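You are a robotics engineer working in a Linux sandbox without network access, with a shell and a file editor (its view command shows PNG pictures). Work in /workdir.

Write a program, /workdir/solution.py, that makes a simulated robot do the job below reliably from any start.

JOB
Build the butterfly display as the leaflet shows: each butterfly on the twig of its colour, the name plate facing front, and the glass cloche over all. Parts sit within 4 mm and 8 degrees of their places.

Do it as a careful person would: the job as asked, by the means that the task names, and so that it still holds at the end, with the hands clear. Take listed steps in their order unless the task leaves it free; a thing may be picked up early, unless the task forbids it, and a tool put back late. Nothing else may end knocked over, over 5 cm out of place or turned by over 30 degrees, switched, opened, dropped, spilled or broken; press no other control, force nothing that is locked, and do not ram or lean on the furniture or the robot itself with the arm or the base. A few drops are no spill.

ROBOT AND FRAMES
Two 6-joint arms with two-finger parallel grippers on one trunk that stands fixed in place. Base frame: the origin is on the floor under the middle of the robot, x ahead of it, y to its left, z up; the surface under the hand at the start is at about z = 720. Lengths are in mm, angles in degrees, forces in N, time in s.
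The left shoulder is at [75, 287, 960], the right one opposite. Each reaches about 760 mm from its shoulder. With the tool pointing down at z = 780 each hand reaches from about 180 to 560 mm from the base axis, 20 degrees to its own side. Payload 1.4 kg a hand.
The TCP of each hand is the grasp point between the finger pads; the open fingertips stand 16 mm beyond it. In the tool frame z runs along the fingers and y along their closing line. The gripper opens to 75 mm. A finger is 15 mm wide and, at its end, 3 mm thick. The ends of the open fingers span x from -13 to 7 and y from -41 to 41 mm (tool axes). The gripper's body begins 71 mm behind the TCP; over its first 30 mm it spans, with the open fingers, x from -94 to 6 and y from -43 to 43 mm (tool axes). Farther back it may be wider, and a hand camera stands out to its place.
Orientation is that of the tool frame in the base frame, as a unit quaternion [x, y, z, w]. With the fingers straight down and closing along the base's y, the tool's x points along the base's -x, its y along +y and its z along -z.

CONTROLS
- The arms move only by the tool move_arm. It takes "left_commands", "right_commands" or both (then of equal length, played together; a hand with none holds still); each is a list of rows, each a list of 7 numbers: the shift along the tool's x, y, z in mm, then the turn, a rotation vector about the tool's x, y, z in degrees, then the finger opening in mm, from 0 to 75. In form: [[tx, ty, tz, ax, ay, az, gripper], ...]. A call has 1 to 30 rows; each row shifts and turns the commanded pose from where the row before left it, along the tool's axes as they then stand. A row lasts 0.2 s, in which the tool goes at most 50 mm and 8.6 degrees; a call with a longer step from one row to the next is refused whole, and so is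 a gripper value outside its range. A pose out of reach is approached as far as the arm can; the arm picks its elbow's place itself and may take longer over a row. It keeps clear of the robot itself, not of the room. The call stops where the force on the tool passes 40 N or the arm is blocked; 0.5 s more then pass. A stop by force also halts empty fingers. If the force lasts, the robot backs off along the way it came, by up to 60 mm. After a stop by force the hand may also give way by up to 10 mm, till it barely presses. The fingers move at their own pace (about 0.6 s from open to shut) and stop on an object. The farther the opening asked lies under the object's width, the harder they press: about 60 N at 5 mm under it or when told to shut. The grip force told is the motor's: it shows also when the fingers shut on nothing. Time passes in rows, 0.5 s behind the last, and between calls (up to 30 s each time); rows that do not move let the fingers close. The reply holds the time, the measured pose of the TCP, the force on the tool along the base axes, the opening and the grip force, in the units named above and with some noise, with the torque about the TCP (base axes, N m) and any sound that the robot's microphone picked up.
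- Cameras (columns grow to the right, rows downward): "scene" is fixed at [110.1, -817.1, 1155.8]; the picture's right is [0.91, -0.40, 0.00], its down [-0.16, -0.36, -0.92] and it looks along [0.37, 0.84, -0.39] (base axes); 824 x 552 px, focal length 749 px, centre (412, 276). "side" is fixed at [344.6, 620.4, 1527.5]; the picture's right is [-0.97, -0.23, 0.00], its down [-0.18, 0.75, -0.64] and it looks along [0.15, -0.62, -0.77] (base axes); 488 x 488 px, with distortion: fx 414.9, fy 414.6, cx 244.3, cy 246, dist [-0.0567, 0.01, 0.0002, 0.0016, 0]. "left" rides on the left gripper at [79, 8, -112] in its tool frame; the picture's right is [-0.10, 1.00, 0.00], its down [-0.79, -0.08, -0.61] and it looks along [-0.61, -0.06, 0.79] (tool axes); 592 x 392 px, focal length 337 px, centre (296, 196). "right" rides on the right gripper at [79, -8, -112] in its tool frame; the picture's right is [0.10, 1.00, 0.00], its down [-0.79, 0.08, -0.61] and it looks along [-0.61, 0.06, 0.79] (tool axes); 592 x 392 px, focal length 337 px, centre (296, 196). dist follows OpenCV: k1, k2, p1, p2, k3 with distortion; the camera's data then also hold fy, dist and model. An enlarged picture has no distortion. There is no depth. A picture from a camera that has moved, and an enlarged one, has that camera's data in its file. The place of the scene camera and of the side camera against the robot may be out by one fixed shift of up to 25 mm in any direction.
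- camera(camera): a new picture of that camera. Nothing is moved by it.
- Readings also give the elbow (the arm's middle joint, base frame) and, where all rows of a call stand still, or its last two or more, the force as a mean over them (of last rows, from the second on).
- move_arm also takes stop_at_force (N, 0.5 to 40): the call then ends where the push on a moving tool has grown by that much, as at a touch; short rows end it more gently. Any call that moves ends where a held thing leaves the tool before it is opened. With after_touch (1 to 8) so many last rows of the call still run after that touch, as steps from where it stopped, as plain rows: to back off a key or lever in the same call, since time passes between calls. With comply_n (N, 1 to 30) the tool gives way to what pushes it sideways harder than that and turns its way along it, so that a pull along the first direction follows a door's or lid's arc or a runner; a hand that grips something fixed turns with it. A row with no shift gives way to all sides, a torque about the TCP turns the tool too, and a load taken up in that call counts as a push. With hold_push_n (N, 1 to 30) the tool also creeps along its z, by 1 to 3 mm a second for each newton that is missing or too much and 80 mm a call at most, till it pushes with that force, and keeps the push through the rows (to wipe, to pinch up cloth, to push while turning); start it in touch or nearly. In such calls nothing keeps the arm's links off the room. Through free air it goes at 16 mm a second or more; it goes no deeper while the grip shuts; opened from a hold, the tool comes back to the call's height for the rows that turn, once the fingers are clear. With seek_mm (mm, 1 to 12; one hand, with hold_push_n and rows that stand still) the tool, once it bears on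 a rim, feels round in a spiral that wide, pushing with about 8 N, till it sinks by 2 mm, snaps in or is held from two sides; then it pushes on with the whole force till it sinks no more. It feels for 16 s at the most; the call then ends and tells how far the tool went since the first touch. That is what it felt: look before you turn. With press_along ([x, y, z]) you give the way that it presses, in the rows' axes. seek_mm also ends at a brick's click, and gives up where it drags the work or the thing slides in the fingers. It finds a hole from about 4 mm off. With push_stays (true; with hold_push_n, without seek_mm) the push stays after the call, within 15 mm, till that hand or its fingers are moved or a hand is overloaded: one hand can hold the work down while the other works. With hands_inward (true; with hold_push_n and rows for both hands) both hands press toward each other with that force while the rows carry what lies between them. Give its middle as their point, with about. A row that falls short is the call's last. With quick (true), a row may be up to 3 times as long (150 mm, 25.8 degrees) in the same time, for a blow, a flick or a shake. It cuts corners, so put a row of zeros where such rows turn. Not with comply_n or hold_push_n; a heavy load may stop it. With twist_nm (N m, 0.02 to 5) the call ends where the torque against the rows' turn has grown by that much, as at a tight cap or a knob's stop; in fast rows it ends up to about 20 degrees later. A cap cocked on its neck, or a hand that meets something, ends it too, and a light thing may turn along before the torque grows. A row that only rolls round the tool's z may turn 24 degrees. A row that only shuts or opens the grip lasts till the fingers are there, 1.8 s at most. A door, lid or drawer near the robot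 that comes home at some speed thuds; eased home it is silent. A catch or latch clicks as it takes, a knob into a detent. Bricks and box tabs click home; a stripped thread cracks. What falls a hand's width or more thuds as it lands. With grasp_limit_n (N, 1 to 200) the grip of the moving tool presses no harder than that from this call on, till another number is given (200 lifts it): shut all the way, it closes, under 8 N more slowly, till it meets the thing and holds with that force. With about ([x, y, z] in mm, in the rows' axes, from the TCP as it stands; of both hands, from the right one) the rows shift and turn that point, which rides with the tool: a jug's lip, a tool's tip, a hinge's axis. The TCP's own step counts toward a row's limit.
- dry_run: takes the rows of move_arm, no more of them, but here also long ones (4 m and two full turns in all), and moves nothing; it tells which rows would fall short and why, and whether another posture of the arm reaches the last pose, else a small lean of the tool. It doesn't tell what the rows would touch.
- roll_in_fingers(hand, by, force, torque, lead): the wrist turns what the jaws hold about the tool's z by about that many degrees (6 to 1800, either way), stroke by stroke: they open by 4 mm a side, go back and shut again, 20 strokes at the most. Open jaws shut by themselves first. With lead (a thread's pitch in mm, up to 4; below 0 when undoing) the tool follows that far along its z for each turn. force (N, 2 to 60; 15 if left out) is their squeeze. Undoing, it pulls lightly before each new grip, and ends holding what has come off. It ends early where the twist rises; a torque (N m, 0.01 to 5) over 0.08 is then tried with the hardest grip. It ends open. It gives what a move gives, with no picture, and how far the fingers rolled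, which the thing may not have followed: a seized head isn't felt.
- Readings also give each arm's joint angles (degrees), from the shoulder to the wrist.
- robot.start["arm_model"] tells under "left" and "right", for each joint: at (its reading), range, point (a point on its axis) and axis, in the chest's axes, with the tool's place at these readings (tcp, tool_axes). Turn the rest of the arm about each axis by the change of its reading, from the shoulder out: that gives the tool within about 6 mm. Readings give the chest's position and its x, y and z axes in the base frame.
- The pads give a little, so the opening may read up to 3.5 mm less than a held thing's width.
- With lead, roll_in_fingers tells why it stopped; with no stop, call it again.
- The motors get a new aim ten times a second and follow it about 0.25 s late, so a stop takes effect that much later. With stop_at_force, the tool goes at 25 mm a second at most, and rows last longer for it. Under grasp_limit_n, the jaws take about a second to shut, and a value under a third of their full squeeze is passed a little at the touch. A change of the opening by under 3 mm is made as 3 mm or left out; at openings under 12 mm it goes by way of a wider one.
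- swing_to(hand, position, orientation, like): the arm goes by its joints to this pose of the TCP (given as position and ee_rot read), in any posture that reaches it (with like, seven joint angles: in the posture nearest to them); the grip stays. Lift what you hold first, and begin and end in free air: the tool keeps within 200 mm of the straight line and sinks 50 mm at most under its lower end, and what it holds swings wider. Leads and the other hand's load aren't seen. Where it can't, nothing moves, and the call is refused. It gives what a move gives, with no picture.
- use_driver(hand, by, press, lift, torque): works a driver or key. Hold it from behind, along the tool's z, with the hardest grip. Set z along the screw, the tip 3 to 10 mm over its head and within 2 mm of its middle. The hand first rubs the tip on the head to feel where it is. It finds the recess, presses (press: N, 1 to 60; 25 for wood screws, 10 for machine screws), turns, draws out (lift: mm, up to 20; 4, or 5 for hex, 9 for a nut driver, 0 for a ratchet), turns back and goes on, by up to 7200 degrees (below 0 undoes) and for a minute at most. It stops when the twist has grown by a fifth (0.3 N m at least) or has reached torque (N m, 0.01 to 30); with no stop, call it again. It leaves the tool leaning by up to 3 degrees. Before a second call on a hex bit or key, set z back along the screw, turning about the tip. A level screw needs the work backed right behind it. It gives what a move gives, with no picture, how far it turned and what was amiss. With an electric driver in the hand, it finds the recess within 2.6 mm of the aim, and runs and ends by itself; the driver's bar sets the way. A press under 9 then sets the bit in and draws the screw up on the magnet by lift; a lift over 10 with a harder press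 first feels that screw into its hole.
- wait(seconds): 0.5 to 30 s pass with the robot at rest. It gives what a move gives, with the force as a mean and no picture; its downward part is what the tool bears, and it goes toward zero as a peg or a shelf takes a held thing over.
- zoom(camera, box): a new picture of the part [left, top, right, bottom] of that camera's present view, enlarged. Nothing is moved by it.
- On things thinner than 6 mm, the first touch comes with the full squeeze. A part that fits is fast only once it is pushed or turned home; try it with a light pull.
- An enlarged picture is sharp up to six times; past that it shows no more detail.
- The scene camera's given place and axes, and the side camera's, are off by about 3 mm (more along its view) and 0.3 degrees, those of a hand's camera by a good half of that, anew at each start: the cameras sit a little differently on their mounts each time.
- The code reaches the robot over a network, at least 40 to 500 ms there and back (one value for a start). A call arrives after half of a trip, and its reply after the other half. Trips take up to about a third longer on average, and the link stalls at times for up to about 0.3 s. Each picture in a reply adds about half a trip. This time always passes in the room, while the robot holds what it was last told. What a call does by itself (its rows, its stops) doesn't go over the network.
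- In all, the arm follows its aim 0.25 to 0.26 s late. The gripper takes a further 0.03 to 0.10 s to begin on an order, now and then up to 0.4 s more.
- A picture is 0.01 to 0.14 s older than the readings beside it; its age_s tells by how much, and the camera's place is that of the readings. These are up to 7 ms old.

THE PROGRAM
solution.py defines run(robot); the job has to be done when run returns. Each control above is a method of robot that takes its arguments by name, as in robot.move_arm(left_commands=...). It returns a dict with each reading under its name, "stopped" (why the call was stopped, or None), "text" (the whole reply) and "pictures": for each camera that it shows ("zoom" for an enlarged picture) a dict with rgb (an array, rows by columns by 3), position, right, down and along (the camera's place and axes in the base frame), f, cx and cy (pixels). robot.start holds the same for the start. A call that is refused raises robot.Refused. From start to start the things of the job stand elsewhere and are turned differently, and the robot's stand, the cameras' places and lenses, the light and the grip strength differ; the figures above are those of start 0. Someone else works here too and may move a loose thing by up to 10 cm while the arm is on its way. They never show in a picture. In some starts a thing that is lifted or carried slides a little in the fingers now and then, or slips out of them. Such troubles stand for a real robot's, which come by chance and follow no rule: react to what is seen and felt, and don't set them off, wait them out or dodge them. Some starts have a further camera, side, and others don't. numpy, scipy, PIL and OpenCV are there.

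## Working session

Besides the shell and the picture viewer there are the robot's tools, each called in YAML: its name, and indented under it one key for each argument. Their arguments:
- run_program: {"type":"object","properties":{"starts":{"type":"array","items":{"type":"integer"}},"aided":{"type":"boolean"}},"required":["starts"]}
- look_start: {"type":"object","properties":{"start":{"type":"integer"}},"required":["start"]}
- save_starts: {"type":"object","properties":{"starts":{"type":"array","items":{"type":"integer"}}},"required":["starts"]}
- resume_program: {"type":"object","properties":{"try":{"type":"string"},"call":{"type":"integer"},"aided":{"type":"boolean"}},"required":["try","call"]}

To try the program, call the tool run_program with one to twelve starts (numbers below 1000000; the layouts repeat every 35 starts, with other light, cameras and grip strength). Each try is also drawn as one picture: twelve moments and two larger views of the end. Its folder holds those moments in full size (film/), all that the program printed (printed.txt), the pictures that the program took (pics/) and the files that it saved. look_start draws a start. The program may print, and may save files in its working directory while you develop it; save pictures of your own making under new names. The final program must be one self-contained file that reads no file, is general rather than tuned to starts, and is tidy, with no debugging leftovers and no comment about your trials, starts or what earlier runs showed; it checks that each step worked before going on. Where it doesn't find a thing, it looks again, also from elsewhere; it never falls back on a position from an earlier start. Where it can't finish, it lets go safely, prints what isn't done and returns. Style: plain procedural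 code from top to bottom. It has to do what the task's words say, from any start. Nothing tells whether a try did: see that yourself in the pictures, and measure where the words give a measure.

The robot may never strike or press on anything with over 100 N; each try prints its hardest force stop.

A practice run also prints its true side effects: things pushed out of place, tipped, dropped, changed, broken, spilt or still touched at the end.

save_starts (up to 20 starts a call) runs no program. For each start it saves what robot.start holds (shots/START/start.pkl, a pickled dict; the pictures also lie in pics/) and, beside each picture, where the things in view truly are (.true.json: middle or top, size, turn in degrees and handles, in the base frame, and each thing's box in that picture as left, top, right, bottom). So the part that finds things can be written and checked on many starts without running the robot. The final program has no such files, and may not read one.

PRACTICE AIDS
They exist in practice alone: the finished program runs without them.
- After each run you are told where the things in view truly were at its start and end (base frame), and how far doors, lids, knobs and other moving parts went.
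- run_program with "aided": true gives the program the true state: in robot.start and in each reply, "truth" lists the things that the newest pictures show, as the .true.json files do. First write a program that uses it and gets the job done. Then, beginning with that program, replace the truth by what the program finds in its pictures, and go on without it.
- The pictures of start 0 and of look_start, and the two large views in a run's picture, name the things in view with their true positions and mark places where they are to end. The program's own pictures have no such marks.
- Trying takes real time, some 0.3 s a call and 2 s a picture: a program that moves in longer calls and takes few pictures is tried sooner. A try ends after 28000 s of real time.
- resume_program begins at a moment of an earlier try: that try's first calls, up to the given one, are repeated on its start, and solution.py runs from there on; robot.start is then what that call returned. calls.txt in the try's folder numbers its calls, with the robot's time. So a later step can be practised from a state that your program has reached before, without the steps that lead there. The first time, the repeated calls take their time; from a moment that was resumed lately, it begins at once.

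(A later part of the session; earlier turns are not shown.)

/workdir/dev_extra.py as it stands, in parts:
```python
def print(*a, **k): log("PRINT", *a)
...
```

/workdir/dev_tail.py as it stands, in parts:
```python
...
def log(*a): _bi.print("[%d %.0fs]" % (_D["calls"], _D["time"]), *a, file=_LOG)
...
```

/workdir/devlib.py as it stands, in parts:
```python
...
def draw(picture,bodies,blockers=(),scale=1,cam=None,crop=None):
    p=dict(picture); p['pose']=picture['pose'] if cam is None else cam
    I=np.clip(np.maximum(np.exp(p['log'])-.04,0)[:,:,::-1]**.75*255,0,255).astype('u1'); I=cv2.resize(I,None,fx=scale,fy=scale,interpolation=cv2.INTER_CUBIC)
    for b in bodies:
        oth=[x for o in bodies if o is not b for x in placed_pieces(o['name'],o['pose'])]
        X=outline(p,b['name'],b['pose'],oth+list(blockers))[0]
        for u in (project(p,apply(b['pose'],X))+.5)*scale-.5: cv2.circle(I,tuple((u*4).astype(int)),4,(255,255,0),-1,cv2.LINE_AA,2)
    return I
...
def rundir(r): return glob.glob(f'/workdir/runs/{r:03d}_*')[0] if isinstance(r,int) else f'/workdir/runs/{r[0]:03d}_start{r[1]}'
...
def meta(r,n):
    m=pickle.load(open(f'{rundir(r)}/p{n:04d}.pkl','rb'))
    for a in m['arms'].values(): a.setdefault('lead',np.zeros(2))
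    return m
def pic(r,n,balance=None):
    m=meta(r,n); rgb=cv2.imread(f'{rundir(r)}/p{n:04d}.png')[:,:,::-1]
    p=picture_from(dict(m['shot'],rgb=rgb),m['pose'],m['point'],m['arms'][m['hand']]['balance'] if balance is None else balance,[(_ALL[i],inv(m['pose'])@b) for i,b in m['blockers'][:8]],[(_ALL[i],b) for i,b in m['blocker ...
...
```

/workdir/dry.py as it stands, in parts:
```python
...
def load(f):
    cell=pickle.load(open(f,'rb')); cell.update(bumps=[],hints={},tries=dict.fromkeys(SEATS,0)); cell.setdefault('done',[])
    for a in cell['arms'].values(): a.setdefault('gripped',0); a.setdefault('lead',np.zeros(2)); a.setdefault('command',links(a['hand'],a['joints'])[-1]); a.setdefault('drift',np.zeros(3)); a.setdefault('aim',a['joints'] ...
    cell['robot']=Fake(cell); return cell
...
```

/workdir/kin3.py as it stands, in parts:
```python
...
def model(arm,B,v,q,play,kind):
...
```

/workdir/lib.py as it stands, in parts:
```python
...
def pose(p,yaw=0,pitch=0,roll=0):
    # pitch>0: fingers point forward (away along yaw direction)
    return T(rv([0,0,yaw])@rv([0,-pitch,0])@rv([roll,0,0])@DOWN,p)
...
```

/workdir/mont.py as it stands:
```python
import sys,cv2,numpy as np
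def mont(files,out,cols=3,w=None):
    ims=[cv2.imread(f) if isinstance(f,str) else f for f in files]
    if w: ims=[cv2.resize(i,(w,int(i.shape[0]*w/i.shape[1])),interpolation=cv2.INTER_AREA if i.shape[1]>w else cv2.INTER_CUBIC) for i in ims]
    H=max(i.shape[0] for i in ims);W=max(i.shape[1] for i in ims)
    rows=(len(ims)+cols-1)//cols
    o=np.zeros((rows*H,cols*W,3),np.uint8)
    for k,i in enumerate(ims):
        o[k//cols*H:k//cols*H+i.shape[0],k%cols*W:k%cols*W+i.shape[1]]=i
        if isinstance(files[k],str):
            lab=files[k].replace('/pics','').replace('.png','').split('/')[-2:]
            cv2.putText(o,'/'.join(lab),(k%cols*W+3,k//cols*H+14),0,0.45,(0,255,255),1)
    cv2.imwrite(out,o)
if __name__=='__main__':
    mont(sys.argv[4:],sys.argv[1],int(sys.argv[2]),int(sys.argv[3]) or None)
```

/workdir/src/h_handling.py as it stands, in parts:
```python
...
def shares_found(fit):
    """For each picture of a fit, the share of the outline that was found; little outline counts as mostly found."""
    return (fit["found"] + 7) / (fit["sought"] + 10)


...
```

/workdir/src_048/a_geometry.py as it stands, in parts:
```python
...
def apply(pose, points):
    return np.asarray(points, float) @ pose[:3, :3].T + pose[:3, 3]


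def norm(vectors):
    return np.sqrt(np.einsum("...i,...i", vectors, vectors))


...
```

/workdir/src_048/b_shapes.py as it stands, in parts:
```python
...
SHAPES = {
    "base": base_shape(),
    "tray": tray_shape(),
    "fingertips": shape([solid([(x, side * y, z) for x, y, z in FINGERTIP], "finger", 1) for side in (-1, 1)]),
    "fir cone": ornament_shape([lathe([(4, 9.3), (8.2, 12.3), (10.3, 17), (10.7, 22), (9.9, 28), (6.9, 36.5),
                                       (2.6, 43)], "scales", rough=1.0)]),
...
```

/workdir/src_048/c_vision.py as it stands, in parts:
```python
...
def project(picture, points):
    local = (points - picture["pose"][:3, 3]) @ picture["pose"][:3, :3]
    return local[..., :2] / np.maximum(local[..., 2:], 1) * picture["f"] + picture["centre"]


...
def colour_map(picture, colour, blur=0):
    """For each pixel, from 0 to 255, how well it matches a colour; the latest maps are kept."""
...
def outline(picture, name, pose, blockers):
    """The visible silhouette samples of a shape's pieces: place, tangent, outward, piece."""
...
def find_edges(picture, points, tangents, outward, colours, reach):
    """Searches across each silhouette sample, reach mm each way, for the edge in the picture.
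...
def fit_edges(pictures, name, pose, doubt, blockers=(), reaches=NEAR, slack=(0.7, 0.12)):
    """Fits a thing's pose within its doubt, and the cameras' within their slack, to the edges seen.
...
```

```bash
cd /workdir && cat src/h_handling.py src/z_main.py
```

```text
# ---------------------------------------------------------------- handling

HOVER, EMPTY, GENTLE_GRIP, FULL_GRIP, CLOCHE_MASS = 12.0, 0.4, 40, 200, 0.54
HELD_DOUBTS = {"cloche": (3, 3, 3, 1.5, 1.5, 0.1), "name plate": (1, 2, 2, 4, 0.2, 0.5),
               **dict.fromkeys(BUTTERFLIES, (2, 2, 2, 4, 4, 0.2))}
CLOCHE_STAGES, PUSHES_ASIDE, BRANCH_LEEWAY = (185, 150, 104, 60, 24), (0, 0, 0, 2.6, -2.6), 1.8


def check_hold(cell, arm):
    """Notices when the fingers have lost their part, or when it has slid down and they have it by a thinner place."""
    name = arm["holds"]
    if name and arm["width"] < EMPTY:
        cell["hints"][name] = place = tool_of(arm)[:2, 3]
        if name == "cloche":
            seat = seat_of(cell, name)[:3, 3]
            cell["poses"][name] = shift(seat if norm(place - seat[:2]) < 30 else np.r_[place, TRAY])
        arm.update(holds=None, load=0.0)
        raise Trouble("it is not in the fingers")
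    if name and arm["width"] < arm["gripped"] - 5:
        slid = shift(0, 0, -30 if name in BUTTERFLIES else -10) @ held_pose(arm)
        arm.update(held=inv(tool_of(arm)) @ slid, gripped=arm["width"])


def back_off(cell, arm):
    """Opens the fingers a little and draws the hand back along them; at the end of its reach it leans for that."""
    set_fingers(cell, arm, min(max(arm["width"], arm["gripped"]) + SPARE_OPENING - 2, OPEN))
    tool = tool_of(arm)
    for back, speed in ((14, 0.15), (BACK_OFF, 0.4)):
        pose = tool @ shift(0, 0, -back)
        for _ in range(5):
            if np.isnan(motor_joints(arm, pose)).any():
                pose = moved(pose, np.array([0, 0, 0, 0, -2.0, 0]), pose[:3, 3])
        nudge(cell, arm, pose, speed=speed)


def lift(cell, arm, height):
    """Raises the held part straight up, slowly at first."""
    start, done = arm["joints"], 0
    while done < height:
        done = min(done + (40 if done else 16), height)
        drive(cell, arm, arm["aim"] + raised(arm, start, done) - arm["joints"], 0.3 if done > 16 else 0.15)
        check_hold(cell, arm)


def glance(cell, arm, name, pose):
    """A part's pose as one picture by the hand before it shows it; a rough outline does not tell its distance."""
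    (point, radius), doubt = focus_of(name, pose, 8), (2.5, 0.1) if name == "cloche" else (2, 0.5)
    picture = photograph(cell, arm, point, radius)
    if len(outline(picture, name, pose, standing_pieces(cell, [name]))[0]) < 20:
        return pose
    seen, rating = match(cell, [picture], name, pose, doubt)
    if rating < 0.45:
        for step in ring(4.5, 0, sides=8) @ picture["pose"][:3, :3].T:
            other, other_rating = match(cell, [picture], name, shift(step) @ pose, doubt)
            if other_rating - 0.1 > rating:
                seen, rating = other, other_rating - 0.1
    if rating < 0.3:
        raise Trouble("it is no longer where it was")
    view = unit(point - picture["pose"][:3, 3]) * (name in ("snail", "fir cone"))
    return shift(view * (view @ (point - middle_of(name, seen)))) @ seen


def take(cell, name, move):
    """Grips a part as planned, unless the last looks on the way show it seated; tells whether it did."""
    arm, pose = cell["arms"][move["hand"]], cell["poses"][name]
    grip = move["aim"] @ move["tool"]
    arm.update(opening=min(move["width"] + SPARE_OPENING, OPEN), gripped=move["width"])
    travel(cell, arm, motor_joints(arm, pose @ grip @ shift(0, 0, -BACK_OFF)))
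    for back in (BACK_OFF, 20):
        settle(cell, arm, pose @ grip @ shift(0, 0, -back), 2.5)
        pose = glance(cell, arm, name, pose)
    cell["poses"][name] = pose
    if is_seated(cell, name):
        nudge(cell, arm, pose @ grip @ shift(0, 0, -BACK_OFF))
        return False
    settle(cell, arm, pose @ grip @ shift(0, 0, -7), 1.5, 2)
    settle(cell, arm, pose @ grip, 1.0)
    set_fingers(cell, arm, 0.0, grasp_limit_n=FULL_GRIP if name == "cloche" else GENTLE_GRIP)
    if not max(move["width"] - 4.5, EMPTY) < arm["width"] < move["width"] + 4:
        back_off(cell, arm)
        raise Trouble("the fingers did not shut on it")
    if name in BUTTERFLIES:
        set_fingers(cell, arm, 0.0, grasp_limit_n=FULL_GRIP)
    held = inv(move["tool"]) if name == "name plate" else inv(tool_of(arm)) @ pose @ move["aim"]
    arm.update(holds=name, held=held, drift=np.zeros(3), watched=np.zeros(3), gripped=arm["width"], pushes=0,
               load=CLOCHE_MASS * (name == "cloche"))
    cell["poses"].pop(name)
    return True


def watch(cell, arm, points, distances):
    """Brings the other hand's camera to a new side from which it sees these points.

    It looks along the fingers' closing line if it can, as their own camera looks across that.
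    """
    watcher, middle = other_arm(cell, arm), points.mean(axis=0)
    joints, eyes = viewpoints(watcher, middle, distances, (0, 12, 24, 34, 44, 54))
    blockers = standing_pieces(cell) + arm_pieces(arm, arm["joints"], arm["width"])
    blockers += placed_pieces(arm["holds"], held_pose(arm))
    blind, views = np.mean([hidden(point, eyes, blockers) for point in points], axis=0), unit(eyes - middle)
    if arm["holds"] == "cloche":
        slant = 60 * (unit(views[:, :2]) @ unit(arm["watched"][:2])) ** 2 + 60 * np.abs(views[:, 2] - 0.6)
    else:
        slant = 9 / (0.15 + (views @ tool_of(arm)[:3, 1]) ** 2) + 10 * views[:, 2]
        slant += 15 * (views @ arm["watched"] > 0.96)
    costs = (70 * blind + slant + norm(eyes - middle) / 25 + np.abs(joints - watcher["joints"]).max(axis=1) / 15
             + RANDOM.uniform(0, 3, len(eyes)))
    if not go_to_best(cell, watcher, joints, costs, 35) and arm["holds"] == "cloche":
        raise Trouble("the other hand finds no place to watch from")
    arm["watched"] = unit((tool_of(watcher) @ watcher["camera"])[:3, 3] - middle)


def watch_rim(cell, arm):
    watch(cell, arm, apply(held_pose(arm), ring(82, 0, sides=12)) * (1, 1, 0.7), (340, 400, 460))


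def pictures_of(cell, arm, seat):
    """Pictures of the held part and its seat: by its own hand's camera, then by the other's."""
    name, pose, watcher = arm["holds"], held_pose(arm), other_arm(cell, arm)
    if name != "cloche":
        point = (middle_of(name, pose) + seat[:3, 3]) / 2
        return [photograph(cell, each, point, SHAPES[name]["radius"] + 25) for each in (arm, watcher)]
    point, radius = (pose[:3, 3] + seat[:3, 3]) / 2, 90 + 0.35 * (pose[2, 3] - seat[2, 3])
    pictures = [photograph(cell, arm, *focus_of(name, pose, 8)), photograph(cell, watcher, point, radius)]
    watch_rim(cell, arm)
    return pictures + [photograph(cell, watcher, point, radius)]


def shares_found(fit):
    """For each picture of a fit, the share of the outline that was found; little outline counts as mostly found."""
    return (fit["found"] + 7) / (fit["sought"] + 10)


def fit_held(cell, pictures, name, start):
    """Fits a held part near a pose; the farther off a fit lies, the better its outline has to match.

    Outline that a fit puts out of sight counts as not found.
    """
    doubt, small = np.array(HELD_DOUBTS.get(name, (2, 2, 2, 4, 4, 4))), name != "cloche"
    blockers, top = standing_pieces(cell), apply(start, 1.4 * SHAPES[name]["middle"])
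    expected = [0.8 * len(outline(picture, name, start, blockers)[0]) for picture in pictures]

    def merit(fit):
        change, share = inv(start) @ fit["pose"], fit["found"].sum() / (fit["sought"].sum() + 10)
        return share + shares_found(fit).mean() - 0.04 * np.sqrt(norm(change[:3, 3]) + tilt_of(change))

    def best_from(poses, widening):
        poses = [*poses, search(pictures, name, [start], widening * doubt, blockers)[0]]
        fits = [fit_edges(pictures, name, pose, doubt, blockers, slack=TIGHT) for pose in poses]
        return max((dict(fit, sought=np.maximum(fit["sought"], expected)) for fit in fits), key=merit)

    tipped = moved(start, np.r_[np.diag(doubt)[3:5], -np.diag(doubt)[3:5]], top)
    along_view = shift(np.outer((-8, -4, 4, 8), unit(top - pictures[0]["pose"][:3, 3]))) @ start
    best = best_from([start, *tipped, *along_view] if small else [start], 1)
    for widening in (2, 3, 4):
        if shares_found(best).min() < (0.6 if small else 0.4):
            fit = best_from(shift(np.outer((-5, 5), (widening - 1) * UP)) @ start if small else [], widening)
            best = fit if merit(fit) > merit(best) + 0.1 else best
    return best


def observe(cell, arm, host, place):
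    """The held part's pose against its host as the cameras see it, and the readings' error in the tool's axes."""
    name, read, axes = arm["holds"], held_pose(arm), tool_of(arm)[:3, :3]
    taken, drift = pictures_of(cell, arm, cell["poses"][host] @ place), axes @ arm["drift"]
    taken[0]["pose"] = shift(drift) @ taken[0]["pose"]
    pictures = registered(cell, taken, host, placed_pieces(name, read))
    if not pictures and host != "tray":
        raise HostMissing("the %s is not seen where it was" % host)
    if host in STANDS and pictures[0]["adrift"]:
        raise Trouble("its own hand's camera does not make out the %s" % host)
    pictures = pictures or taken
    change = apply(pictures[0]["pose"] @ inv(taken[0]["pose"]), read[:3, 3]) - read[:3, 3]
    for picture in pictures[1:]:
        picture["other_arm"] = [(piece, shift(drift + change) @ pose) for piece, pose in picture["other_arm"]]
    fit = fit_held(cell, pictures, name, shift(change) @ read)
    if fit["support"] < 0.33 or (name != "cloche" and shares_found(fit).min() < 0.35):
        raise Trouble("it does not sit in the fingers as expected")
    return fit["pose"], axes.T @ (drift + change)


def measure(cell, arm, host, place):
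    """Notes how the part is seen to sit in the fingers; gives the change in mm and degrees."""
    before = held_pose(arm)
    pose, arm["drift"] = observe(cell, arm, host, place)
    arm["held"] = inv(tool_of(arm)) @ pose
    change = inv(before) @ pose
    return norm(change[:3, 3]), tilt_of(change)


def over(cell, arm, host, place, height):
    """The tool's pose that has the held part at a height over a place on a host."""
    return shift(0, 0, height) @ cell["poses"][host] @ place @ inv(arm["held"])


def line_up(cell, arm, host, place, entry):
    """Brings the held part just over a place on a host, as both cameras see it."""
    if not try_travel(cell, arm, motor_joints(arm, over(cell, arm, host, place, entry + HOVER + 8))):
        travel(cell, arm, motor_joints(arm, over(cell, arm, host, place, entry + HOVER)))
    check_hold(cell, arm)
    settle(cell, arm, over(cell, arm, host, place, entry + HOVER), 2.5, 2)
    rings = [ring(radius, entry + height, sides=5)
             for radius, height in ((5, 1), (5, HOVER / 2), (5, HOVER), (5, HOVER + 5), (8, HOVER + entry + 2))]
    watch(cell, arm, apply(cell["poses"][host] @ place, np.concatenate(rings)), (230, 280, 340, 420, 520))
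    held, levels = arm["held"], []
    for index in range(5):
        distance, angle = measure(cell, arm, host, place)
        levels.append((cell["poses"][host] @ place)[2, 3])
        if levels[-1] < levels[0] - 2:
            arm["held"] = held
            raise Trouble("it presses on the %s" % host)
        stages = np.array([over(cell, arm, host, place, height) for height in (0, entry + 4.5)])
        if angle > 10 or joint_room(rough_joints(arm, stages)).min() < 0:
            raise Trouble("it has turned in the fingers")
        if index and distance < 1 and angle < 1.5:
            break
        settle(cell, arm, over(cell, arm, host, place, entry + 4.5), 1.2, 4)


def line_up_cloche(cell, arm, place):
    """Lowers the cloche over the display by stages, each after looks at its rim from two sides."""
    offset = held_pose(arm)[:3, 3] - (cell["poses"]["base"] @ place)[:3, 3]
    height = offset[2] if norm(offset[:2]) < 20 else CLOCHE_STAGES[0]
    if norm(offset[:2]) >= 20:
        travel(cell, arm, motor_joints(arm, over(cell, arm, "base", place, height + 3)))
    watch_rim(cell, arm)
    for stage in [height] + [stage for stage in CLOCHE_STAGES if stage < height - 5]:
        for step in np.linspace(height, stage, int((height - stage) / 16) + 2)[1:]:
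            settle(cell, arm, over(cell, arm, "base", place, step), 1.5, 3)
        for _ in range(4):
            if measure(cell, arm, "base", place)[0] < 2:
                break
            settle(cell, arm, over(cell, arm, "base", place, stage), 1.2, 4)
        height = stage


def way_to_middle(cell, host, place):
    """How a place on a branch has to shift for the branch to come to the middle of its play."""
    middle = true_seat(cell, host)
    return ((middle - middle @ spin(2, yaws_of(cell, host)[1])) @ place)[:2, 3]


def sink(cell, arm, host, place, entry):
    """Lowers the held part into its seat, and sees at two depths that it is going in.

    After some misses it feels for the hole along the watching camera's line of sight, where that tells least.
    Once the part is in a branch, it takes that to the middle of its play.
    """
    def offset():
        return (inv(goal) @ held_pose(arm))[:3, 3]

    def aim(height, share):
        approach(cell, arm, goal @ shift(0, 0, height) @ inv(arm["held"]), share)
        check_hold(cell, arm)

    def is_seen_down_to(height):
        pose = observe(cell, arm, host, place)[0]
        seen = (inv(cell["poses"][host] @ place) @ pose)[:3, 3]
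        return norm(seen[:2]) < 5 and seen[2] < height

    for _ in range(2):
        aside = PUSHES_ASIDE[arm["pushes"] % len(PUSHES_ASIDE)] * arm["watched"]
        goal, arm["pushes"] = shift(aside) @ cell["poses"][host] @ place, arm["pushes"] + 1
        for index in range(10):
            if norm(offset()[:2]) < 0.45 + 0.07 * index and entry - 0.5 < offset()[2] < entry + 3.5:
                break
            aim(entry + 2, 0.75)
        hovering = arm["aim"]
        for share in (1.0, 0.7):
            if offset()[2] > entry - 4.5 and norm(offset()[:2]) < 3:
                aim(entry - 6, share)
        if offset()[2] < entry - 2:
            break
        drive(cell, arm, hovering, 0.15)
    if offset()[2] < entry - 2 and is_seen_down_to(entry - 2.8):
        middle = (true_seat(cell, host) if host in STANDS else cell["poses"][host]) @ place
        goal = frame(between(goal, middle, 0.6)[:3, :3], middle[:3, 3])
        for share in (1.0, 0.8, 0.8):
            if offset()[2] > 1.5 or (norm(offset()[:2]) > 1.5 and host in STANDS):
                aim(0.3, share)
        for index in range(3):
            if not is_seen_down_to(6 if arm["holds"] in BUTTERFLIES else 3.2):
                break
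            if host not in STANDS or abs(yaws_of(cell, host)[1]) < BRANCH_LEEWAY or index == 2:
                return
            goal[:2, 3] = held_pose(arm)[:2, 3] + way_to_middle(cell, host, place)
            aim(0.3, 1.0)
    drive(cell, arm, hovering, 0.15)
    raise Trouble("it does not go in")


def let_go(cell, arm, pose):
    """Eases the held part's weight off the arm and releases it; it then has this pose."""
    if arm["load"]:
        arm["load"] = 0.0
        for _ in range(2):
            drive(cell, arm, arm["joints"], 0.1)
    cell["poses"][arm["holds"]] = pose
    arm["holds"] = None
    back_off(cell, arm)


def straighten(cell, arm, move):
    """Turns a butterfly that is gripped in its sleeve, and lets go; lifting it could draw the branch out."""
    name, start = arm["holds"], held_pose(arm)
    (host, place, _), change = SEATS[name], inv(move["start"]) @ move["end"]
    try:
        for share in np.linspace(0, 1, int(norm(turn_of(change)) / 8) + 2)[1:]:
            settle(cell, arm, between(start, start @ change, share) @ inv(arm["held"]), 0.8, 4 if share == 1 else 1)
        for _ in range(2):
            picture = photograph(cell, arm, *focus_of(host, cell["poses"][host], 5))
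            seen = registered(cell, [picture], host, placed_pieces(name, held_pose(arm)))
            if not seen or abs(yaws_of(cell, host)[1]) < BRANCH_LEEWAY:
                break
            approach(cell, arm, shift(*way_to_middle(cell, host, place), 0) @ tool_of(arm))
    finally:
        let_go(cell, arm, move["end"])


def lay(cell, arm, pose):
    """Lays the held part on the tray at this pose, if there is a way there."""
    tool = pose @ inv(arm["held"])
    if not try_travel(cell, arm, motor_joints(arm, shift(0, 0, 25) @ tool)):
        return False
    settle(cell, arm, shift(0, 0, 10) @ tool, 2, 2)
    settle(cell, arm, tool, 1.5, 2)
    let_go(cell, arm, held_pose(arm))
    return True


def put(cell, arm, move):
    """Takes the held part to the end of a planned move and lets go of it there."""
    name = arm["holds"]
    host, entry = SEATS[name][0] if move["final"] else "tray", SEATS[name][2]
    place = inv(cell["poses"][host]) @ move["end"]
    if not move["final"] and height_over_floor(name, move["end"]) < 1:
        if not lay(cell, arm, move["end"]):
            raise Trouble("there is no clear way to where it can be gripped anew")
        return
    if name == "cloche":
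        line_up_cloche(cell, arm, place)
    else:
        line_up(cell, arm, host, place, entry)
    sink(cell, arm, host, place, entry)
    let_go(cell, arm, cell["poses"][host] @ place)


def set_down(cell, arm):
    """Lays the held part on a free place of the tray as it is held, and lets go."""
    name, cloud = arm["holds"], obstacles(cell, arm)
    for spot in free_spots(cloud, 0):
        for yaw, pitch in itertools.product((0, 40, -40), (0, 20, 35)):
            tool = shift(spot) @ pointing(yaw, pitch)
            tool = shift(0, 0, max(-height_over_floor(name, tool @ arm["held"]), TRAY + 22)) @ tool
            if joint_room(rough_joints(arm, tool)) > 3 and gap_at(arm, tool, arm["width"], cloud) > 3:
                if lay(cell, arm, tool @ arm["held"]):
                    return
    raise Trouble("there is no place to set it down")


def is_seated(cell, name):
    """Whether a part is in its seat; a butterfly that was set often, or has passed before, may be turned more."""
    error = inv(seat_of(cell, name)) @ cell["poses"][name]
    tilt, yaw, offset = tilt_of(error), np.abs(yaws_of(cell, name)).max(), apply(error, PIVOT) - PIVOT
    if name == "cloche":
        return norm(offset[:2]) < 5 and offset[2] < 3.2 and tilt < 2
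    leeway = np.interp(cell["tries"][name], (1, 6, 9), (4.2, 6.3, 180)) + 0.8 * (name in cell["done"])
    straight = name in ROUND or yaw < (leeway if name in BUTTERFLIES else 20)
    return norm(offset[:2]) < 4 and offset[2] < 3 and tilt < 10 and straight


def seen_seated(cell, pictures, name):
    """Whether these pictures show a part in its seat."""
    pictures = registered(cell, pictures, SEATS[name][0]) or pictures
    doubt = (2.5, 0.1) if name == "cloche" else (1.5, 3)
    pose, rating = match(cell, pictures, name, cell["poses"][name], doubt, (0.5, 0.08))
    if rating > 0.4:
        cell["poses"][name] = pose
    return rating > 0.4 and is_seated(cell, name)


def recover(cell, arm, move, trouble, attempt):
    """Lifts a part that did not go in; if its host is missing, makes way and looks for the base."""
    name, missing = arm["holds"], isinstance(trouble, HostMissing)
    if norm(held_pose(arm)[:2, 3] - move["end"][:2, 3]) < 25:
        height = CLOCHE_LIFT if name == "cloche" and (missing or attempt > 3) else 30
        lift(cell, arm, move["end"][2, 3] + height - held_pose(arm)[2, 3])
    if missing:
        if name != "cloche":
            try_travel(cell, arm, REST)
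        seek_base(cell)


def deliver(cell, move):
    """Moves the gripped part, by new plans if need be; gives the move that did it, or None if it was laid aside."""
    arm = cell["arms"][move["hand"]]
    name = arm["holds"]
    if move["in_place"]:
        straighten(cell, arm, move)
        return move
    lift(cell, arm, CLOCHE_LIFT if name == "cloche" else LIFT)
    for attempt in range(7):
        try:
            put(cell, arm, move)
            return move
        except Trouble as trouble:
            check_hold(cell, arm)
            if not arm["holds"]:
                raise
            print("%s: %s; trying again" % (name, trouble))
            recover(cell, arm, move, trouble, attempt)
        move = plan(cell, name, attempt > 3, move["away_from"])
        if not move:
            break
    return set_down(cell, arm)


def make_room(cell, name):
    """Moves the nearest loose part away from one that cannot be gripped where it lies."""
    point = middle_of(name, cell["poses"][name])
    gaps = {other: norm(apply(pose, SHAPES[other]["cloud"]) - point).min() for other, pose in cell["poses"].items()
            if other in LYING_TILT and other not in (name, *cell["done"])}
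    for other in sorted((other for other in gaps if gaps[other] < 70), key=gaps.get):
        locate(cell, other)
        move = plan(cell, other, away_from=point)
        if move:
            if take(cell, other, move):
                deliver(cell, move)
            return


def install(cell, name):
    """Moves a part once, into its seat or toward it; tells whether it is then seen seated."""
    locate(cell, name)
    if is_seated(cell, name):
        return True
    if name != "cloche":
        mind_cloche(cell, cell["poses"][name][:3, 3])
    move = plan(cell, name)
    if not move:
        if cell["tries"][name] > 1:
            make_room(cell, name)
        raise Trouble("no grip reaches both the part and its seat")
    if not take(cell, name, move):
        return True
    move = deliver(cell, move)
    if not move or not move["final"]:
        return False
    lookers = [move["hand"]] if name == "cloche" else HANDS
    pictures = [photograph(cell, cell["arms"][hand], *focus_of(name, move["end"], 25)) for hand in lookers]
    return seen_seated(cell, pictures, name)


# --------------------------------------------------------------------- job

STEPS = (("fir cone", "snail", "toadstool", "name plate"),
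         ("lower branch",),
         ("blue butterfly", "white butterfly", "green butterfly", "orange butterfly"),
         ("upper branch",),
         ("pink butterfly", "yellow butterfly", "purple butterfly", "teal butterfly", "red butterfly"),
         ("cloche",))
TRIES, REVIEWS = 12, 3


def prepare(cell):
    """Finds the base, learns each arm's errors from it and looks where the parts are."""
    for arm in cell["arms"].values():
        follow(cell, arm, [arm["joints"], REST])
    for _ in range(3):
        find_base(cell)
        if all(calibrate(cell, cell["arms"][hand]) for hand in HANDS[::-1]):
            return take_stock(cell)
    raise Trouble("the hand cameras do not see the base well")


def review(cell):
    """Looks over the display from both sides; small parts that are not seen seated are no longer done."""
    pictures, middle = [], apply(cell["poses"]["base"], (0, 0, 65 if "upper branch" in cell["done"] else 50))
    for hand, arm in cell["arms"].items():
        if stand_back(cell, arm):
            arm["opening"] = OPEN
        pictures += look_at(cell, arm, middle, 110, 2, (280, 340, 400), np.sign(SHOULDER[hand]) * (0, 0.25, 0))
    follow_base(cell, pictures)
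    cell["done"] = [name for name in cell["done"] if name in STANDS or seen_seated(cell, pictures, name)]


def complete(cell, names):
    """Works on these parts until all are seated; a stubborn one waits while the others go in."""
    tries = cell["tries"]
    while any(name not in cell["done"] for name in names):
        name = min((name for name in names if name not in cell["done"]), key=lambda name: tries[name] // 4)
        if tries[name] >= TRIES:
            raise Trouble("the %s would not go into its place" % name)
        tries[name] += 1
        try:
            if install(cell, name):
                cell.update(done=cell["done"] + [name], bumps=[])
                if name in STANDS:
                    seat = seat_of(cell, name)
                    cell["poses"][name] = seat @ spin(2, turn_of(inv(seat) @ cell["poses"][name])[2])
        except Trouble as trouble:
            print("%s: %s" % (name, trouble))
            if any(arm["holds"] for arm in cell["arms"].values()):
                raise


def run(robot):
    cell = dict(robot=robot, poses={}, hints={}, bumps=[], done=[], tries=dict.fromkeys(SEATS, 0),
                arms={hand: new_arm(robot.start, hand) for hand in HANDS})
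    due = []
    try:
        prepare(cell)
        for step in STEPS:
            due += step
            complete(cell, due)
            for _ in range(REVIEWS if len(step) > 1 else 0):
                review(cell)
                if len(cell["done"]) == len(due):
                    break
                complete(cell, due[::-1])
    except (Trouble, robot.Refused) as trouble:
        print("Stopped: %s." % trouble)
    for arm in cell["arms"].values():
        try:
            if arm["holds"]:
                set_down(cell, arm)
            stand_back(cell, arm)
        except (Trouble, robot.Refused) as trouble:
            print("The %s hand is not clear: %s." % (arm["hand"], trouble))
    missing = [name for step in STEPS for name in step
               if name not in cell["done"] or (name not in ROUND and abs(yaws_of(cell, name)[0]) > 8)]
    print("Not done: %s." % ", ".join(missing) if missing else "The display is complete.")
```

```bash
cd /workdir && export OMP_NUM_THREADS=1 && cat devlib.py | head -70; cat sh.py | head -50; sed -n 28,62p src/c_vision.py
```

```text
# development helpers on top of the production modules
import glob,pickle,time,sys,os
sys.path.insert(0,'/workdir')
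for f in sorted(glob.glob('/workdir/src/*.py')): exec(compile(open(f).read(),f,'exec'))
from mont import mont
np.set_printoptions(precision=2,suppress=True,linewidth=170)
def draw(picture,bodies,blockers=(),scale=1,cam=None,crop=None):
    p=dict(picture); p['pose']=picture['pose'] if cam is None else cam
    I=np.clip(np.maximum(np.exp(p['log'])-.04,0)[:,:,::-1]**.75*255,0,255).astype('u1'); I=cv2.resize(I,None,fx=scale,fy=scale,interpolation=cv2.INTER_CUBIC)
    for b in bodies:
        oth=[x for o in bodies if o is not b for x in placed_pieces(o['name'],o['pose'])]
        X=outline(p,b['name'],b['pose'],oth+list(blockers))[0]
        for u in (project(p,apply(b['pose'],X))+.5)*scale-.5: cv2.circle(I,tuple((u*4).astype(int)),4,(255,255,0),-1,cv2.LINE_AA,2)
    return I
def old(run):
    import meas
    out={}
    for n,p in meas.loadc(run).items():
        if p['cam'] not in HANDS: continue
        w=p['last'][p['cam']+'_width']
        out[n]=lambda p=p,w=w:picture_from(dict(p,rgb=meas.img(p)),p['T'],np.ones(3),[(a,p['tool'][p['cam']]@b) for a,b in hand_pieces(w)[:8]])
    return out
def show(pose): return np.r_[pose[:3,3],turn_of(pose)]
_ALL=[*FINGERS[-1],*FINGERS[1],*PALM,*ARM_PIECES.values()]
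def rundir(r): return glob.glob(f'/workdir/runs/{r:03d}_*')[0] if isinstance(r,int) else f'/workdir/runs/{r[0]:03d}_start{r[1]}'
def numbers(r): return sorted(int(f[-8:-4]) for f in glob.glob(rundir(r)+'/p[0-9]*.pkl'))
def meta(r,n):
    m=pickle.load(open(f'{rundir(r)}/p{n:04d}.pkl','rb'))
    for a in m['arms'].values(): a.setdefault('lead',np.zeros(2))
    return m
def pic(r,n,balance=None):
    m=meta(r,n); rgb=cv2.imread(f'{rundir(r)}/p{n:04d}.png')[:,:,::-1]
    p=picture_from(dict(m['shot'],rgb=rgb),m['pose'],m['point'],m['arms'][m['hand']]['balance'] if balance is None else balance,[(_ALL[i],inv(m['pose'])@b) for i,b in m['blockers'][:8]],[(_ALL[i],b) for i,b in m['blockers'][8:]]); p.update(n=n,hand=m['hand']); return p
def true_base(s):
    import json
    b=[x for x in json.load(open(glob.glob(f'/workdir/shots/{s}/pics/*scene.true.json')[0]))['things'] if 'base' in x['name']][0]
    return shift(*b['centre'][:2],765)@spin(2,b['yaw']+90)
# sh.py RUN START items...   item = #fit  or picture number
import sys
from devlib import *
r=(int(sys.argv[1]),int(sys.argv[2])); L=pickle.load(open(rundir(r)+'/log.pkl','rb')); out=[]; W=int(os.environ.get('W',592)); COLS=int(os.environ.get('C',3))
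for it in sys.argv[3:]:
    if it[0]=='f':
        call,ns,bodies,cams=L['fits'][int(it[1:])]
        for n,cam in zip(ns,cams):
            p=pic(r,n); I=draw(p,bodies,(),1,cam) if not os.environ.get('RAW') else draw(p,[]); out.append((I,f'{it} p{n} {p["hand"]}'))
    else: p=pic(r,int(it)); out.append((draw(p,[]),f'p{it} {p["hand"]}'))
ims=[]
for I,t in out:
    I=cv2.resize(I,(W,W*392//592),interpolation=cv2.INTER_AREA if W<592 else cv2.INTER_CUBIC); cv2.putText(I,t,(4,14),0,.5,(0,255,255),1); ims.append(I)
while len(ims)%COLS: ims.append(ims[0]*0)
cv2.imwrite('/workdir/v/a.png',np.vstack([np.hstack(ims[i:i+COLS]) for i in range(0,len(ims),COLS)]))

def picture_from(shot, pose, point, balance, fingers, other_arm):
    """A picture with its camera's pose, its pixels per mm at a point, its glare and what blocks its view.

    The fingers' pieces are placed in the camera's frame, the other arm's in the table frame.
    """
    rgb = cv2.GaussianBlur(shot["rgb"].astype(np.float32), (0, 0), 0.8)
    glare = np.nonzero(rgb.max(axis=2) > OVEREXPOSED)
    return dict(log=np.log(rgb * np.float32(balance / 255) + DIMMEST), glare=glare, clipped=rgb[glare] > OVEREXPOSED,
                pose=pose, f=shot["f"], centre=np.array([shot["cx"], shot["cy"]]) - 0.5,
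                scale=shot["f"] / norm(point - pose[:3, 3]), fingers=fingers, other_arm=other_arm, maps={})


def project(picture, points):
    local = (points - picture["pose"][:3, 3]) @ picture["pose"][:3, :3]
    return local[..., :2] / np.maximum(local[..., 2:], 1) * picture["f"] + picture["centre"]


def rays(picture, pixels):
    flat = (np.asarray(pixels) - picture["centre"]) / picture["f"]
    return unit(np.c_[flat, np.ones(len(flat))] @ picture["pose"][:3, :3].T)


def inside(picture, pixels, border=2):
    size = np.array(picture["log"].shape[1::-1])
    return ((pixels > border) & (pixels < size - 1 - border)).all(axis=-1)


def sample(image, pixels):
    """The image's values at an array of rows by columns of pixel positions."""
    return cv2.remap(image, pixels.astype(np.float32), None, cv2.INTER_LINEAR,
                     borderMode=cv2.BORDER_REPLICATE)


def brush(picture, size):
```

```bash
cd /workdir && cat dev_tail.py dev_extra.py | head -150
```

```text
# ======================================================= development logging
import pickle as _pk, time as _tm, traceback as _tb, os as _os
np.set_printoptions(precision=2, suppress=True, linewidth=200)
_D = dict(n=0, calls=0, t0=_tm.time(), time=0, cell=None)
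_LOG = open("log.txt", "w", buffering=1)
import builtins as _bi
def log(*a): _bi.print("[%d %.0fs]" % (_D["calls"], _D["time"]), *a, file=_LOG)
def _show(pose): return np.r_[pose[:3, 3], turn_of(pose)]
class _Proxy:
    def __init__(s, r): s.r = r; s.start = r.start; s.Refused = r.Refused
    def __getattr__(s, name):
        def f(**k):
            r = getattr(s.r, name)(**k); _D["calls"] += 1; _D["reply"] = r; _D["time"] = r.get("time", _D["time"])
            if name == "move_arm":
                h = "left" if "left_commands" in k else "right"
                _D.setdefault("moves", []).append((_D["calls"], h, k, {a: b for a, b in r.items() if a != "pictures"}, _D["cell"]["arms"][h]["command"].copy()))
                odd = [l for l in r["text"].split("\n") if ":" not in l or any(w in l.lower() for w in ("reach", "short", "sound", "heard", "thud", "click", "seek", "felt"))]
                if r["stopped"] or odd: log("   !", h, r["stopped"], odd)
            return r
        return f
_PIECES = {id(p): i for i, p in enumerate([*FINGERS[-1], *FINGERS[1], *PALM, *ARM_PIECES.values()])}
_photograph = photograph
def photograph(cell, arm, point, radius):
    p = _photograph(cell, arm, point, radius); p["n"] = _D["calls"]; shot = _D["reply"]["pictures"]["zoom"]
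    cv2.imwrite("p%04d.png" % p["n"], shot["rgb"][:, :, ::-1])
    _pk.dump(dict(shot={a: b for a, b in shot.items() if a != "rgb"}, pose=p["pose"], hand=arm["hand"], point=point, radius=radius, arms=cell["arms"], poses=cell["poses"],
                  blockers=[(_PIECES[id(a)], p["pose"] @ b) for a, b in p["fingers"]] + [(_PIECES[id(a)], b) for a, b in p["other_arm"]]), open("p%04d.pkl" % p["n"], "wb"))
    return p
def _trace(name, fmt):
    g = globals().get(name)
    if g is None: return
    def f(*a, **k):
        t = _tm.time()
        try: r = g(*a, **k)
        except Trouble as e: log(name, "TROUBLE", e); raise
        try: log(name, fmt(r, *a, **k), "(%.1fs)" % (_tm.time() - t))
        except Exception as e: log(name, "fmt error", repr(e))
        return r
    globals()[name] = f
def _record(pictures, name, pose):
    _D.setdefault("fits", []).append((_D["calls"], [p.get("n") for p in pictures], [dict(name=name, pose=pose)], [p["pose"] for p in pictures]))
    return "#%d %s" % (len(_D["fits"]) - 1, [p.get("n") for p in pictures])
_fit_edges = fit_edges
def fit_edges(pictures, name, *a, **k):
    r = _fit_edges(pictures, name, *a, **k); _D["last"] = (_D.get("last", []) + [r])[-16:]; return r
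def _match_text(r, cell, pictures, name, pose, doubt, slack=None):
    f = [f for f in _D["last"] if np.allclose(f["pose"], r[0])][0]
    return "%s %s %s d%s r%.2f s%.2f" % (_record(f["pictures"], name, r[0]), name, _show(r[0]).round(1), np.r_[r[0][:3, 3] - pose[:3, 3], turn_of(r[0] @ inv(pose))].round(1), r[1], f["support"])
def _reg_text(r, cell, pictures, host, blockers=()):
    if r is None: return "%s %s NONE" % (_record(pictures, host, cell["poses"][host]), host)
    c = cell["poses"][host][:3, 3]
    return "%s %s s%.2f tilt %.1f yaw %.1f %s" % (_record(r, host, cell["poses"][host]), host, _D["last"][-1]["support"], tilt_of(cell["poses"][host]), turn_of(cell["poses"][host])[2], " ".join(str((apply(a["pose"] @ inv(b["pose"]), c) - c).round(1)) for a, b in zip(r, pictures)))
_match = match
_trace("match", _match_text)
_trace("registered", _reg_text)
_trace("fit_held", lambda r, cell, pictures, name, start: "%s s%.2f d%s" % (_record(r["pictures"], name, r["pose"]).split(" [")[0], r["support"], _show(inv(start) @ r["pose"]).round(1)))
_trace("observe", lambda r, cell, arm, host, place: "off %s drift %s" % (_show(inv(cell["poses"][host] @ place) @ r[0]).round(1), r[1].round(1)))
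_trace("follow_base", lambda r, cell, pictures: "%s fit %s s%.2f" % (_show(cell["poses"]["base"]).round(1), _show(_D["last"][-1]["pose"]).round(1), _D["last"][-1]["support"]))
_guesses, _loud = guesses, match
def guesses(cell, pictures, name):
    global match
    match = _match
    try: g = _guesses(cell, pictures, name)
    finally: match = _loud
    log("guesses", name, np.array([x[1] for x in g]), (middle_of(name, g[0][0]).round(), "tilt %.0f" % tilt_of(g[0][0])) if g else None); return g
def _grip_text(T):
    y = heading(T[:, 1]) - 90; d = spin(2, -y) @ T
    return "%s y%.0f p%.0f" % ((T @ [0, 0, 14, 1])[:3].round().astype(int), wrap(y), np.degrees(np.arctan2(d[0, 2], -d[2, 2])))
_trace("plan", lambda m, cell, name, *a, **k: m and "%s merit %.0f %s %s %s" % (name, m["merit"] + 20, m["hand"], _grip_text(m["tool"]), "" if m["final"] else "STOP HANDOVER" if m["end"] is None else "STOP %s" % _show(m["end"]).round()))
_trace("plan_hand_over", lambda r, cell, giver: "%s w%.0f %s at %s" % (r[1]["hand"], r[1]["width"], _grip_text(r[1]["tool"]), _show(r[0]).round()))
_trace("take", lambda r, cell, name, move: "width %.1f" % cell["arms"][move["hand"]]["width"])
_trace("sink", lambda r, cell, arm, host, place, entry: "%s" % (held_pose(arm)[:3, 3] - (cell["poses"][host] @ place)[:3, 3]).round(1))
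_trace("is_seated", lambda r, cell, name: "%s %s %s" % (name, r, _show(inv(seat_of(cell, name)) @ cell["poses"][name]).round(1)))
for _n in ("put", "locate", "set_down", "review", "straighten"): _trace(_n, lambda r, *a, **k: "")
_install = install
def install(cell, name):
    _pk.dump({k: v for k, v in cell.items() if k != "robot"}, open("cp%04d.pkl" % _D["calls"], "wb")); log("=====", name)
    return _install(cell, name)
_print = _bi.print
def print(*a, **k):
    if "file" not in k: log("PRINT", *a)
    _print(*a, **k)
_trace("calibrate", lambda r, cell, arm: (r, arm["hand"], arm["offsets"], arm["lead"], _show(arm["mount"]), _show(inv(arm["lens"]) @ arm["camera"])))
_new_arm = new_arm
_send = send
def send(cell, *a, **k):
    _D["cell"] = cell
    return _send(cell, *a, **k)
exec(open("/workdir/dev_extra.py").read())
_run = run
def run(robot):
    try: _run(_Proxy(robot))
    except SystemExit: pass
    except Exception: log(_tb.format_exc()); print(_tb.format_exc().strip().split("\n")[-1])
    finally:
        _pk.dump({k: _D.get(k) for k in ("fits", "moves")}, open("log.pkl", "wb"))
        print("calls", _D["calls"], "robot time %.0f" % _D["time"], "real %.0f" % (_tm.time() - _D["t0"]), "cpu %.0f" % _tm.process_time(), "rss", __import__("resource").getrusage(0).ru_maxrss // 1024)
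def print(*a, **k): log("PRINT", *a)
_install2 = install
def install(cell, name):
    if _D["calls"] > 1400 or cell["tries"][name] > 7: log("ABORT"); _print("abort at", name); raise SystemExit
    return _install2(cell, name)
```

```bash
cd /workdir && export OMP_NUM_THREADS=1 && sed -n 62,82p src/c_vision.py; cat > conefit.py <<'EOF'
import sys
from devlib import *
r=(int(sys.argv[1]),int(sys.argv[2])); L=pickle.load(open(rundir(r)+'/log.pkl','rb'))
for i,(call,ns,bodies,cams) in enumerate(L['fits']):
    if bodies[0]['name']!='fir cone' or len(ns)!=2: continue
    m=meta(r,ns[0])
    if not any(a['holds'] for a in m['arms'].values()): continue
    ps=[dict(pic(r,n),pose=c) for n,c in zip(ns,cams)]
    f=fit_edges(ps,'fir cone',bodies[0]['pose'],(.01,.01),[],reaches=(.8,.6),slack=(.01,.001))
    print(i,call,f['found'],f['sought'],shares_found(f))
    if i>30: break
EOF
python3 conefit.py 55 357
```

```text
def brush(picture, size):
    """A round kernel about size mm across."""
    return cv2.getStructuringElement(cv2.MORPH_ELLIPSE, (int(size * picture["scale"] / 2) * 2 + 3,) * 2)


def rim_lines(picture):
    """Thin lines that are greener than what lies beside them, as the edge of the glass is."""
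    green = cv2.GaussianBlur(picture["log"][..., 1] - picture["log"][..., 0], (0, 0), 0.8)
    return np.tanh(np.maximum(cv2.morphologyEx(green, cv2.MORPH_TOPHAT, brush(picture, 7)) - 0.025, 0) / 0.08)


def mottled(picture, image):
    """The broad and mottled patches of an image, with their gaps and their deep shadows filled."""
    shade, size = np.uint8(np.clip(picture["log"][..., 0] * 70 + 230, 0, 255)), len(brush(picture, 4))
    mottle = cv2.blur(np.float32(cv2.absdiff(shade, cv2.medianBlur(shade, size)).clip(0, 6)), (size, size))
    warmth = cv2.blur(picture["log"][..., 0] - picture["log"][..., 2], brush(picture, 1.5).shape)
    shadows = np.clip((90 - np.float32(shade)) / 20, 0, 1) * np.clip(warmth / 0.06 - 1, 0, 1)
    image = cv2.morphologyEx(np.maximum(image, shadows), cv2.MORPH_CLOSE, brush(picture, 0.6))
    image *= np.clip(mottle - 1.3, 0, 1)
    return cv2.morphologyEx(image, cv2.MORPH_OPEN, brush(picture, 3))

5 107 [52. 19.] [65. 71.] [0.79 0.32]
7 113 [51. 16.] [62. 72.] [0.81 0.28]
9 119 [42. 27.] [63. 71.] [0.67 0.42]
11 122 [52. 23.] [65. 71.] [0.79 0.37]
13 127 [47. 24.] [61. 71.] [0.76 0.38]
15 143 [50. 16.] [59. 60.] [0.83 0.33]
17 149 [52. 31.] [65. 72.] [0.79 0.46]
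19 152 [49. 20.] [58. 71.] [0.82 0.33]
27 209 [50. 15.] [87. 65.] [0.59 0.29]
29 215 [40. 13.] [86. 67.] [0.49 0.26]
31 224 [38.  5.] [86. 69.] [0.47 0.15]
```

```bash
cd /workdir && export OMP_NUM_THREADS=1 && cat > coneview.py <<'EOF'
import sys
from devlib import *
r=(int(sys.argv[1]),int(sys.argv[2])); L=pickle.load(open(rundir(r)+'/log.pkl','rb'))
rows=[]
for it in sys.argv[3:]:
    call,ns,bodies,cams=L['fits'][int(it)]
    p=dict(pic(r,ns[1]),pose=cams[1]); pose=bodies[0]['pose']; name=bodies[0]['name']; model=SHAPES[name]
    pts,tan,out,own=outline(p,name,pose,[])
    planes,st=find_edges(p,apply(pose,pts),tan@pose[:3,:3].T,out@pose[:3,:3].T,model['colours'][own],0.6+model['rough'][own])
    miss=np.sum(planes*(apply(pose,pts)-p['pose'][:3,3]),axis=1)
    grain=0.2+model['rough'][own]+0.5*norm(pose[:3,3]-p['pose'][:3,3])/p['f']
    ok=(st>.15)&(abs(miss)<1.5*grain)
    u=project(p,apply(pose,pts)); c=u.mean(0).astype(int); S=3
    I=draw(p,[],scale=S); M=cv2.resize(cv2.cvtColor(colour_map(p,'scales'),cv2.COLOR_GRAY2BGR),None,fx=S,fy=S)
    for J in (I,M):
        for a,o in zip(u,ok): cv2.circle(J,tuple(((a+.5)*S).astype(int)),2,(0,255,0) if o else (0,0,255),-1)
    x0,y0=max(c[0]-65,0)*S,max(min(c[1]-90,392-200),0)*S
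    rows.append(np.vstack([J[y0:y0+200*S,x0:x0+130*S] for J in (I,M)]))
    print(it,{k:(int(ok[model['colours'][own]==k].sum()),int((model['colours'][own]==k).sum())) for k in set(model['colours'][own])})
cv2.imwrite('v/a.png',np.hstack(rows))
EOF
python3 coneview.py 55 357 5 7 9 15
```

```text
5 {np.str_('scales'): (6, 43), np.str_('wood'): (13, 28)}
7 {np.str_('scales'): (5, 46), np.str_('wood'): (10, 26)}
9 {np.str_('scales'): (11, 43), np.str_('wood'): (16, 28)}
15 {np.str_('scales'): (0, 32), np.str_('wood'): (16, 28)}
```

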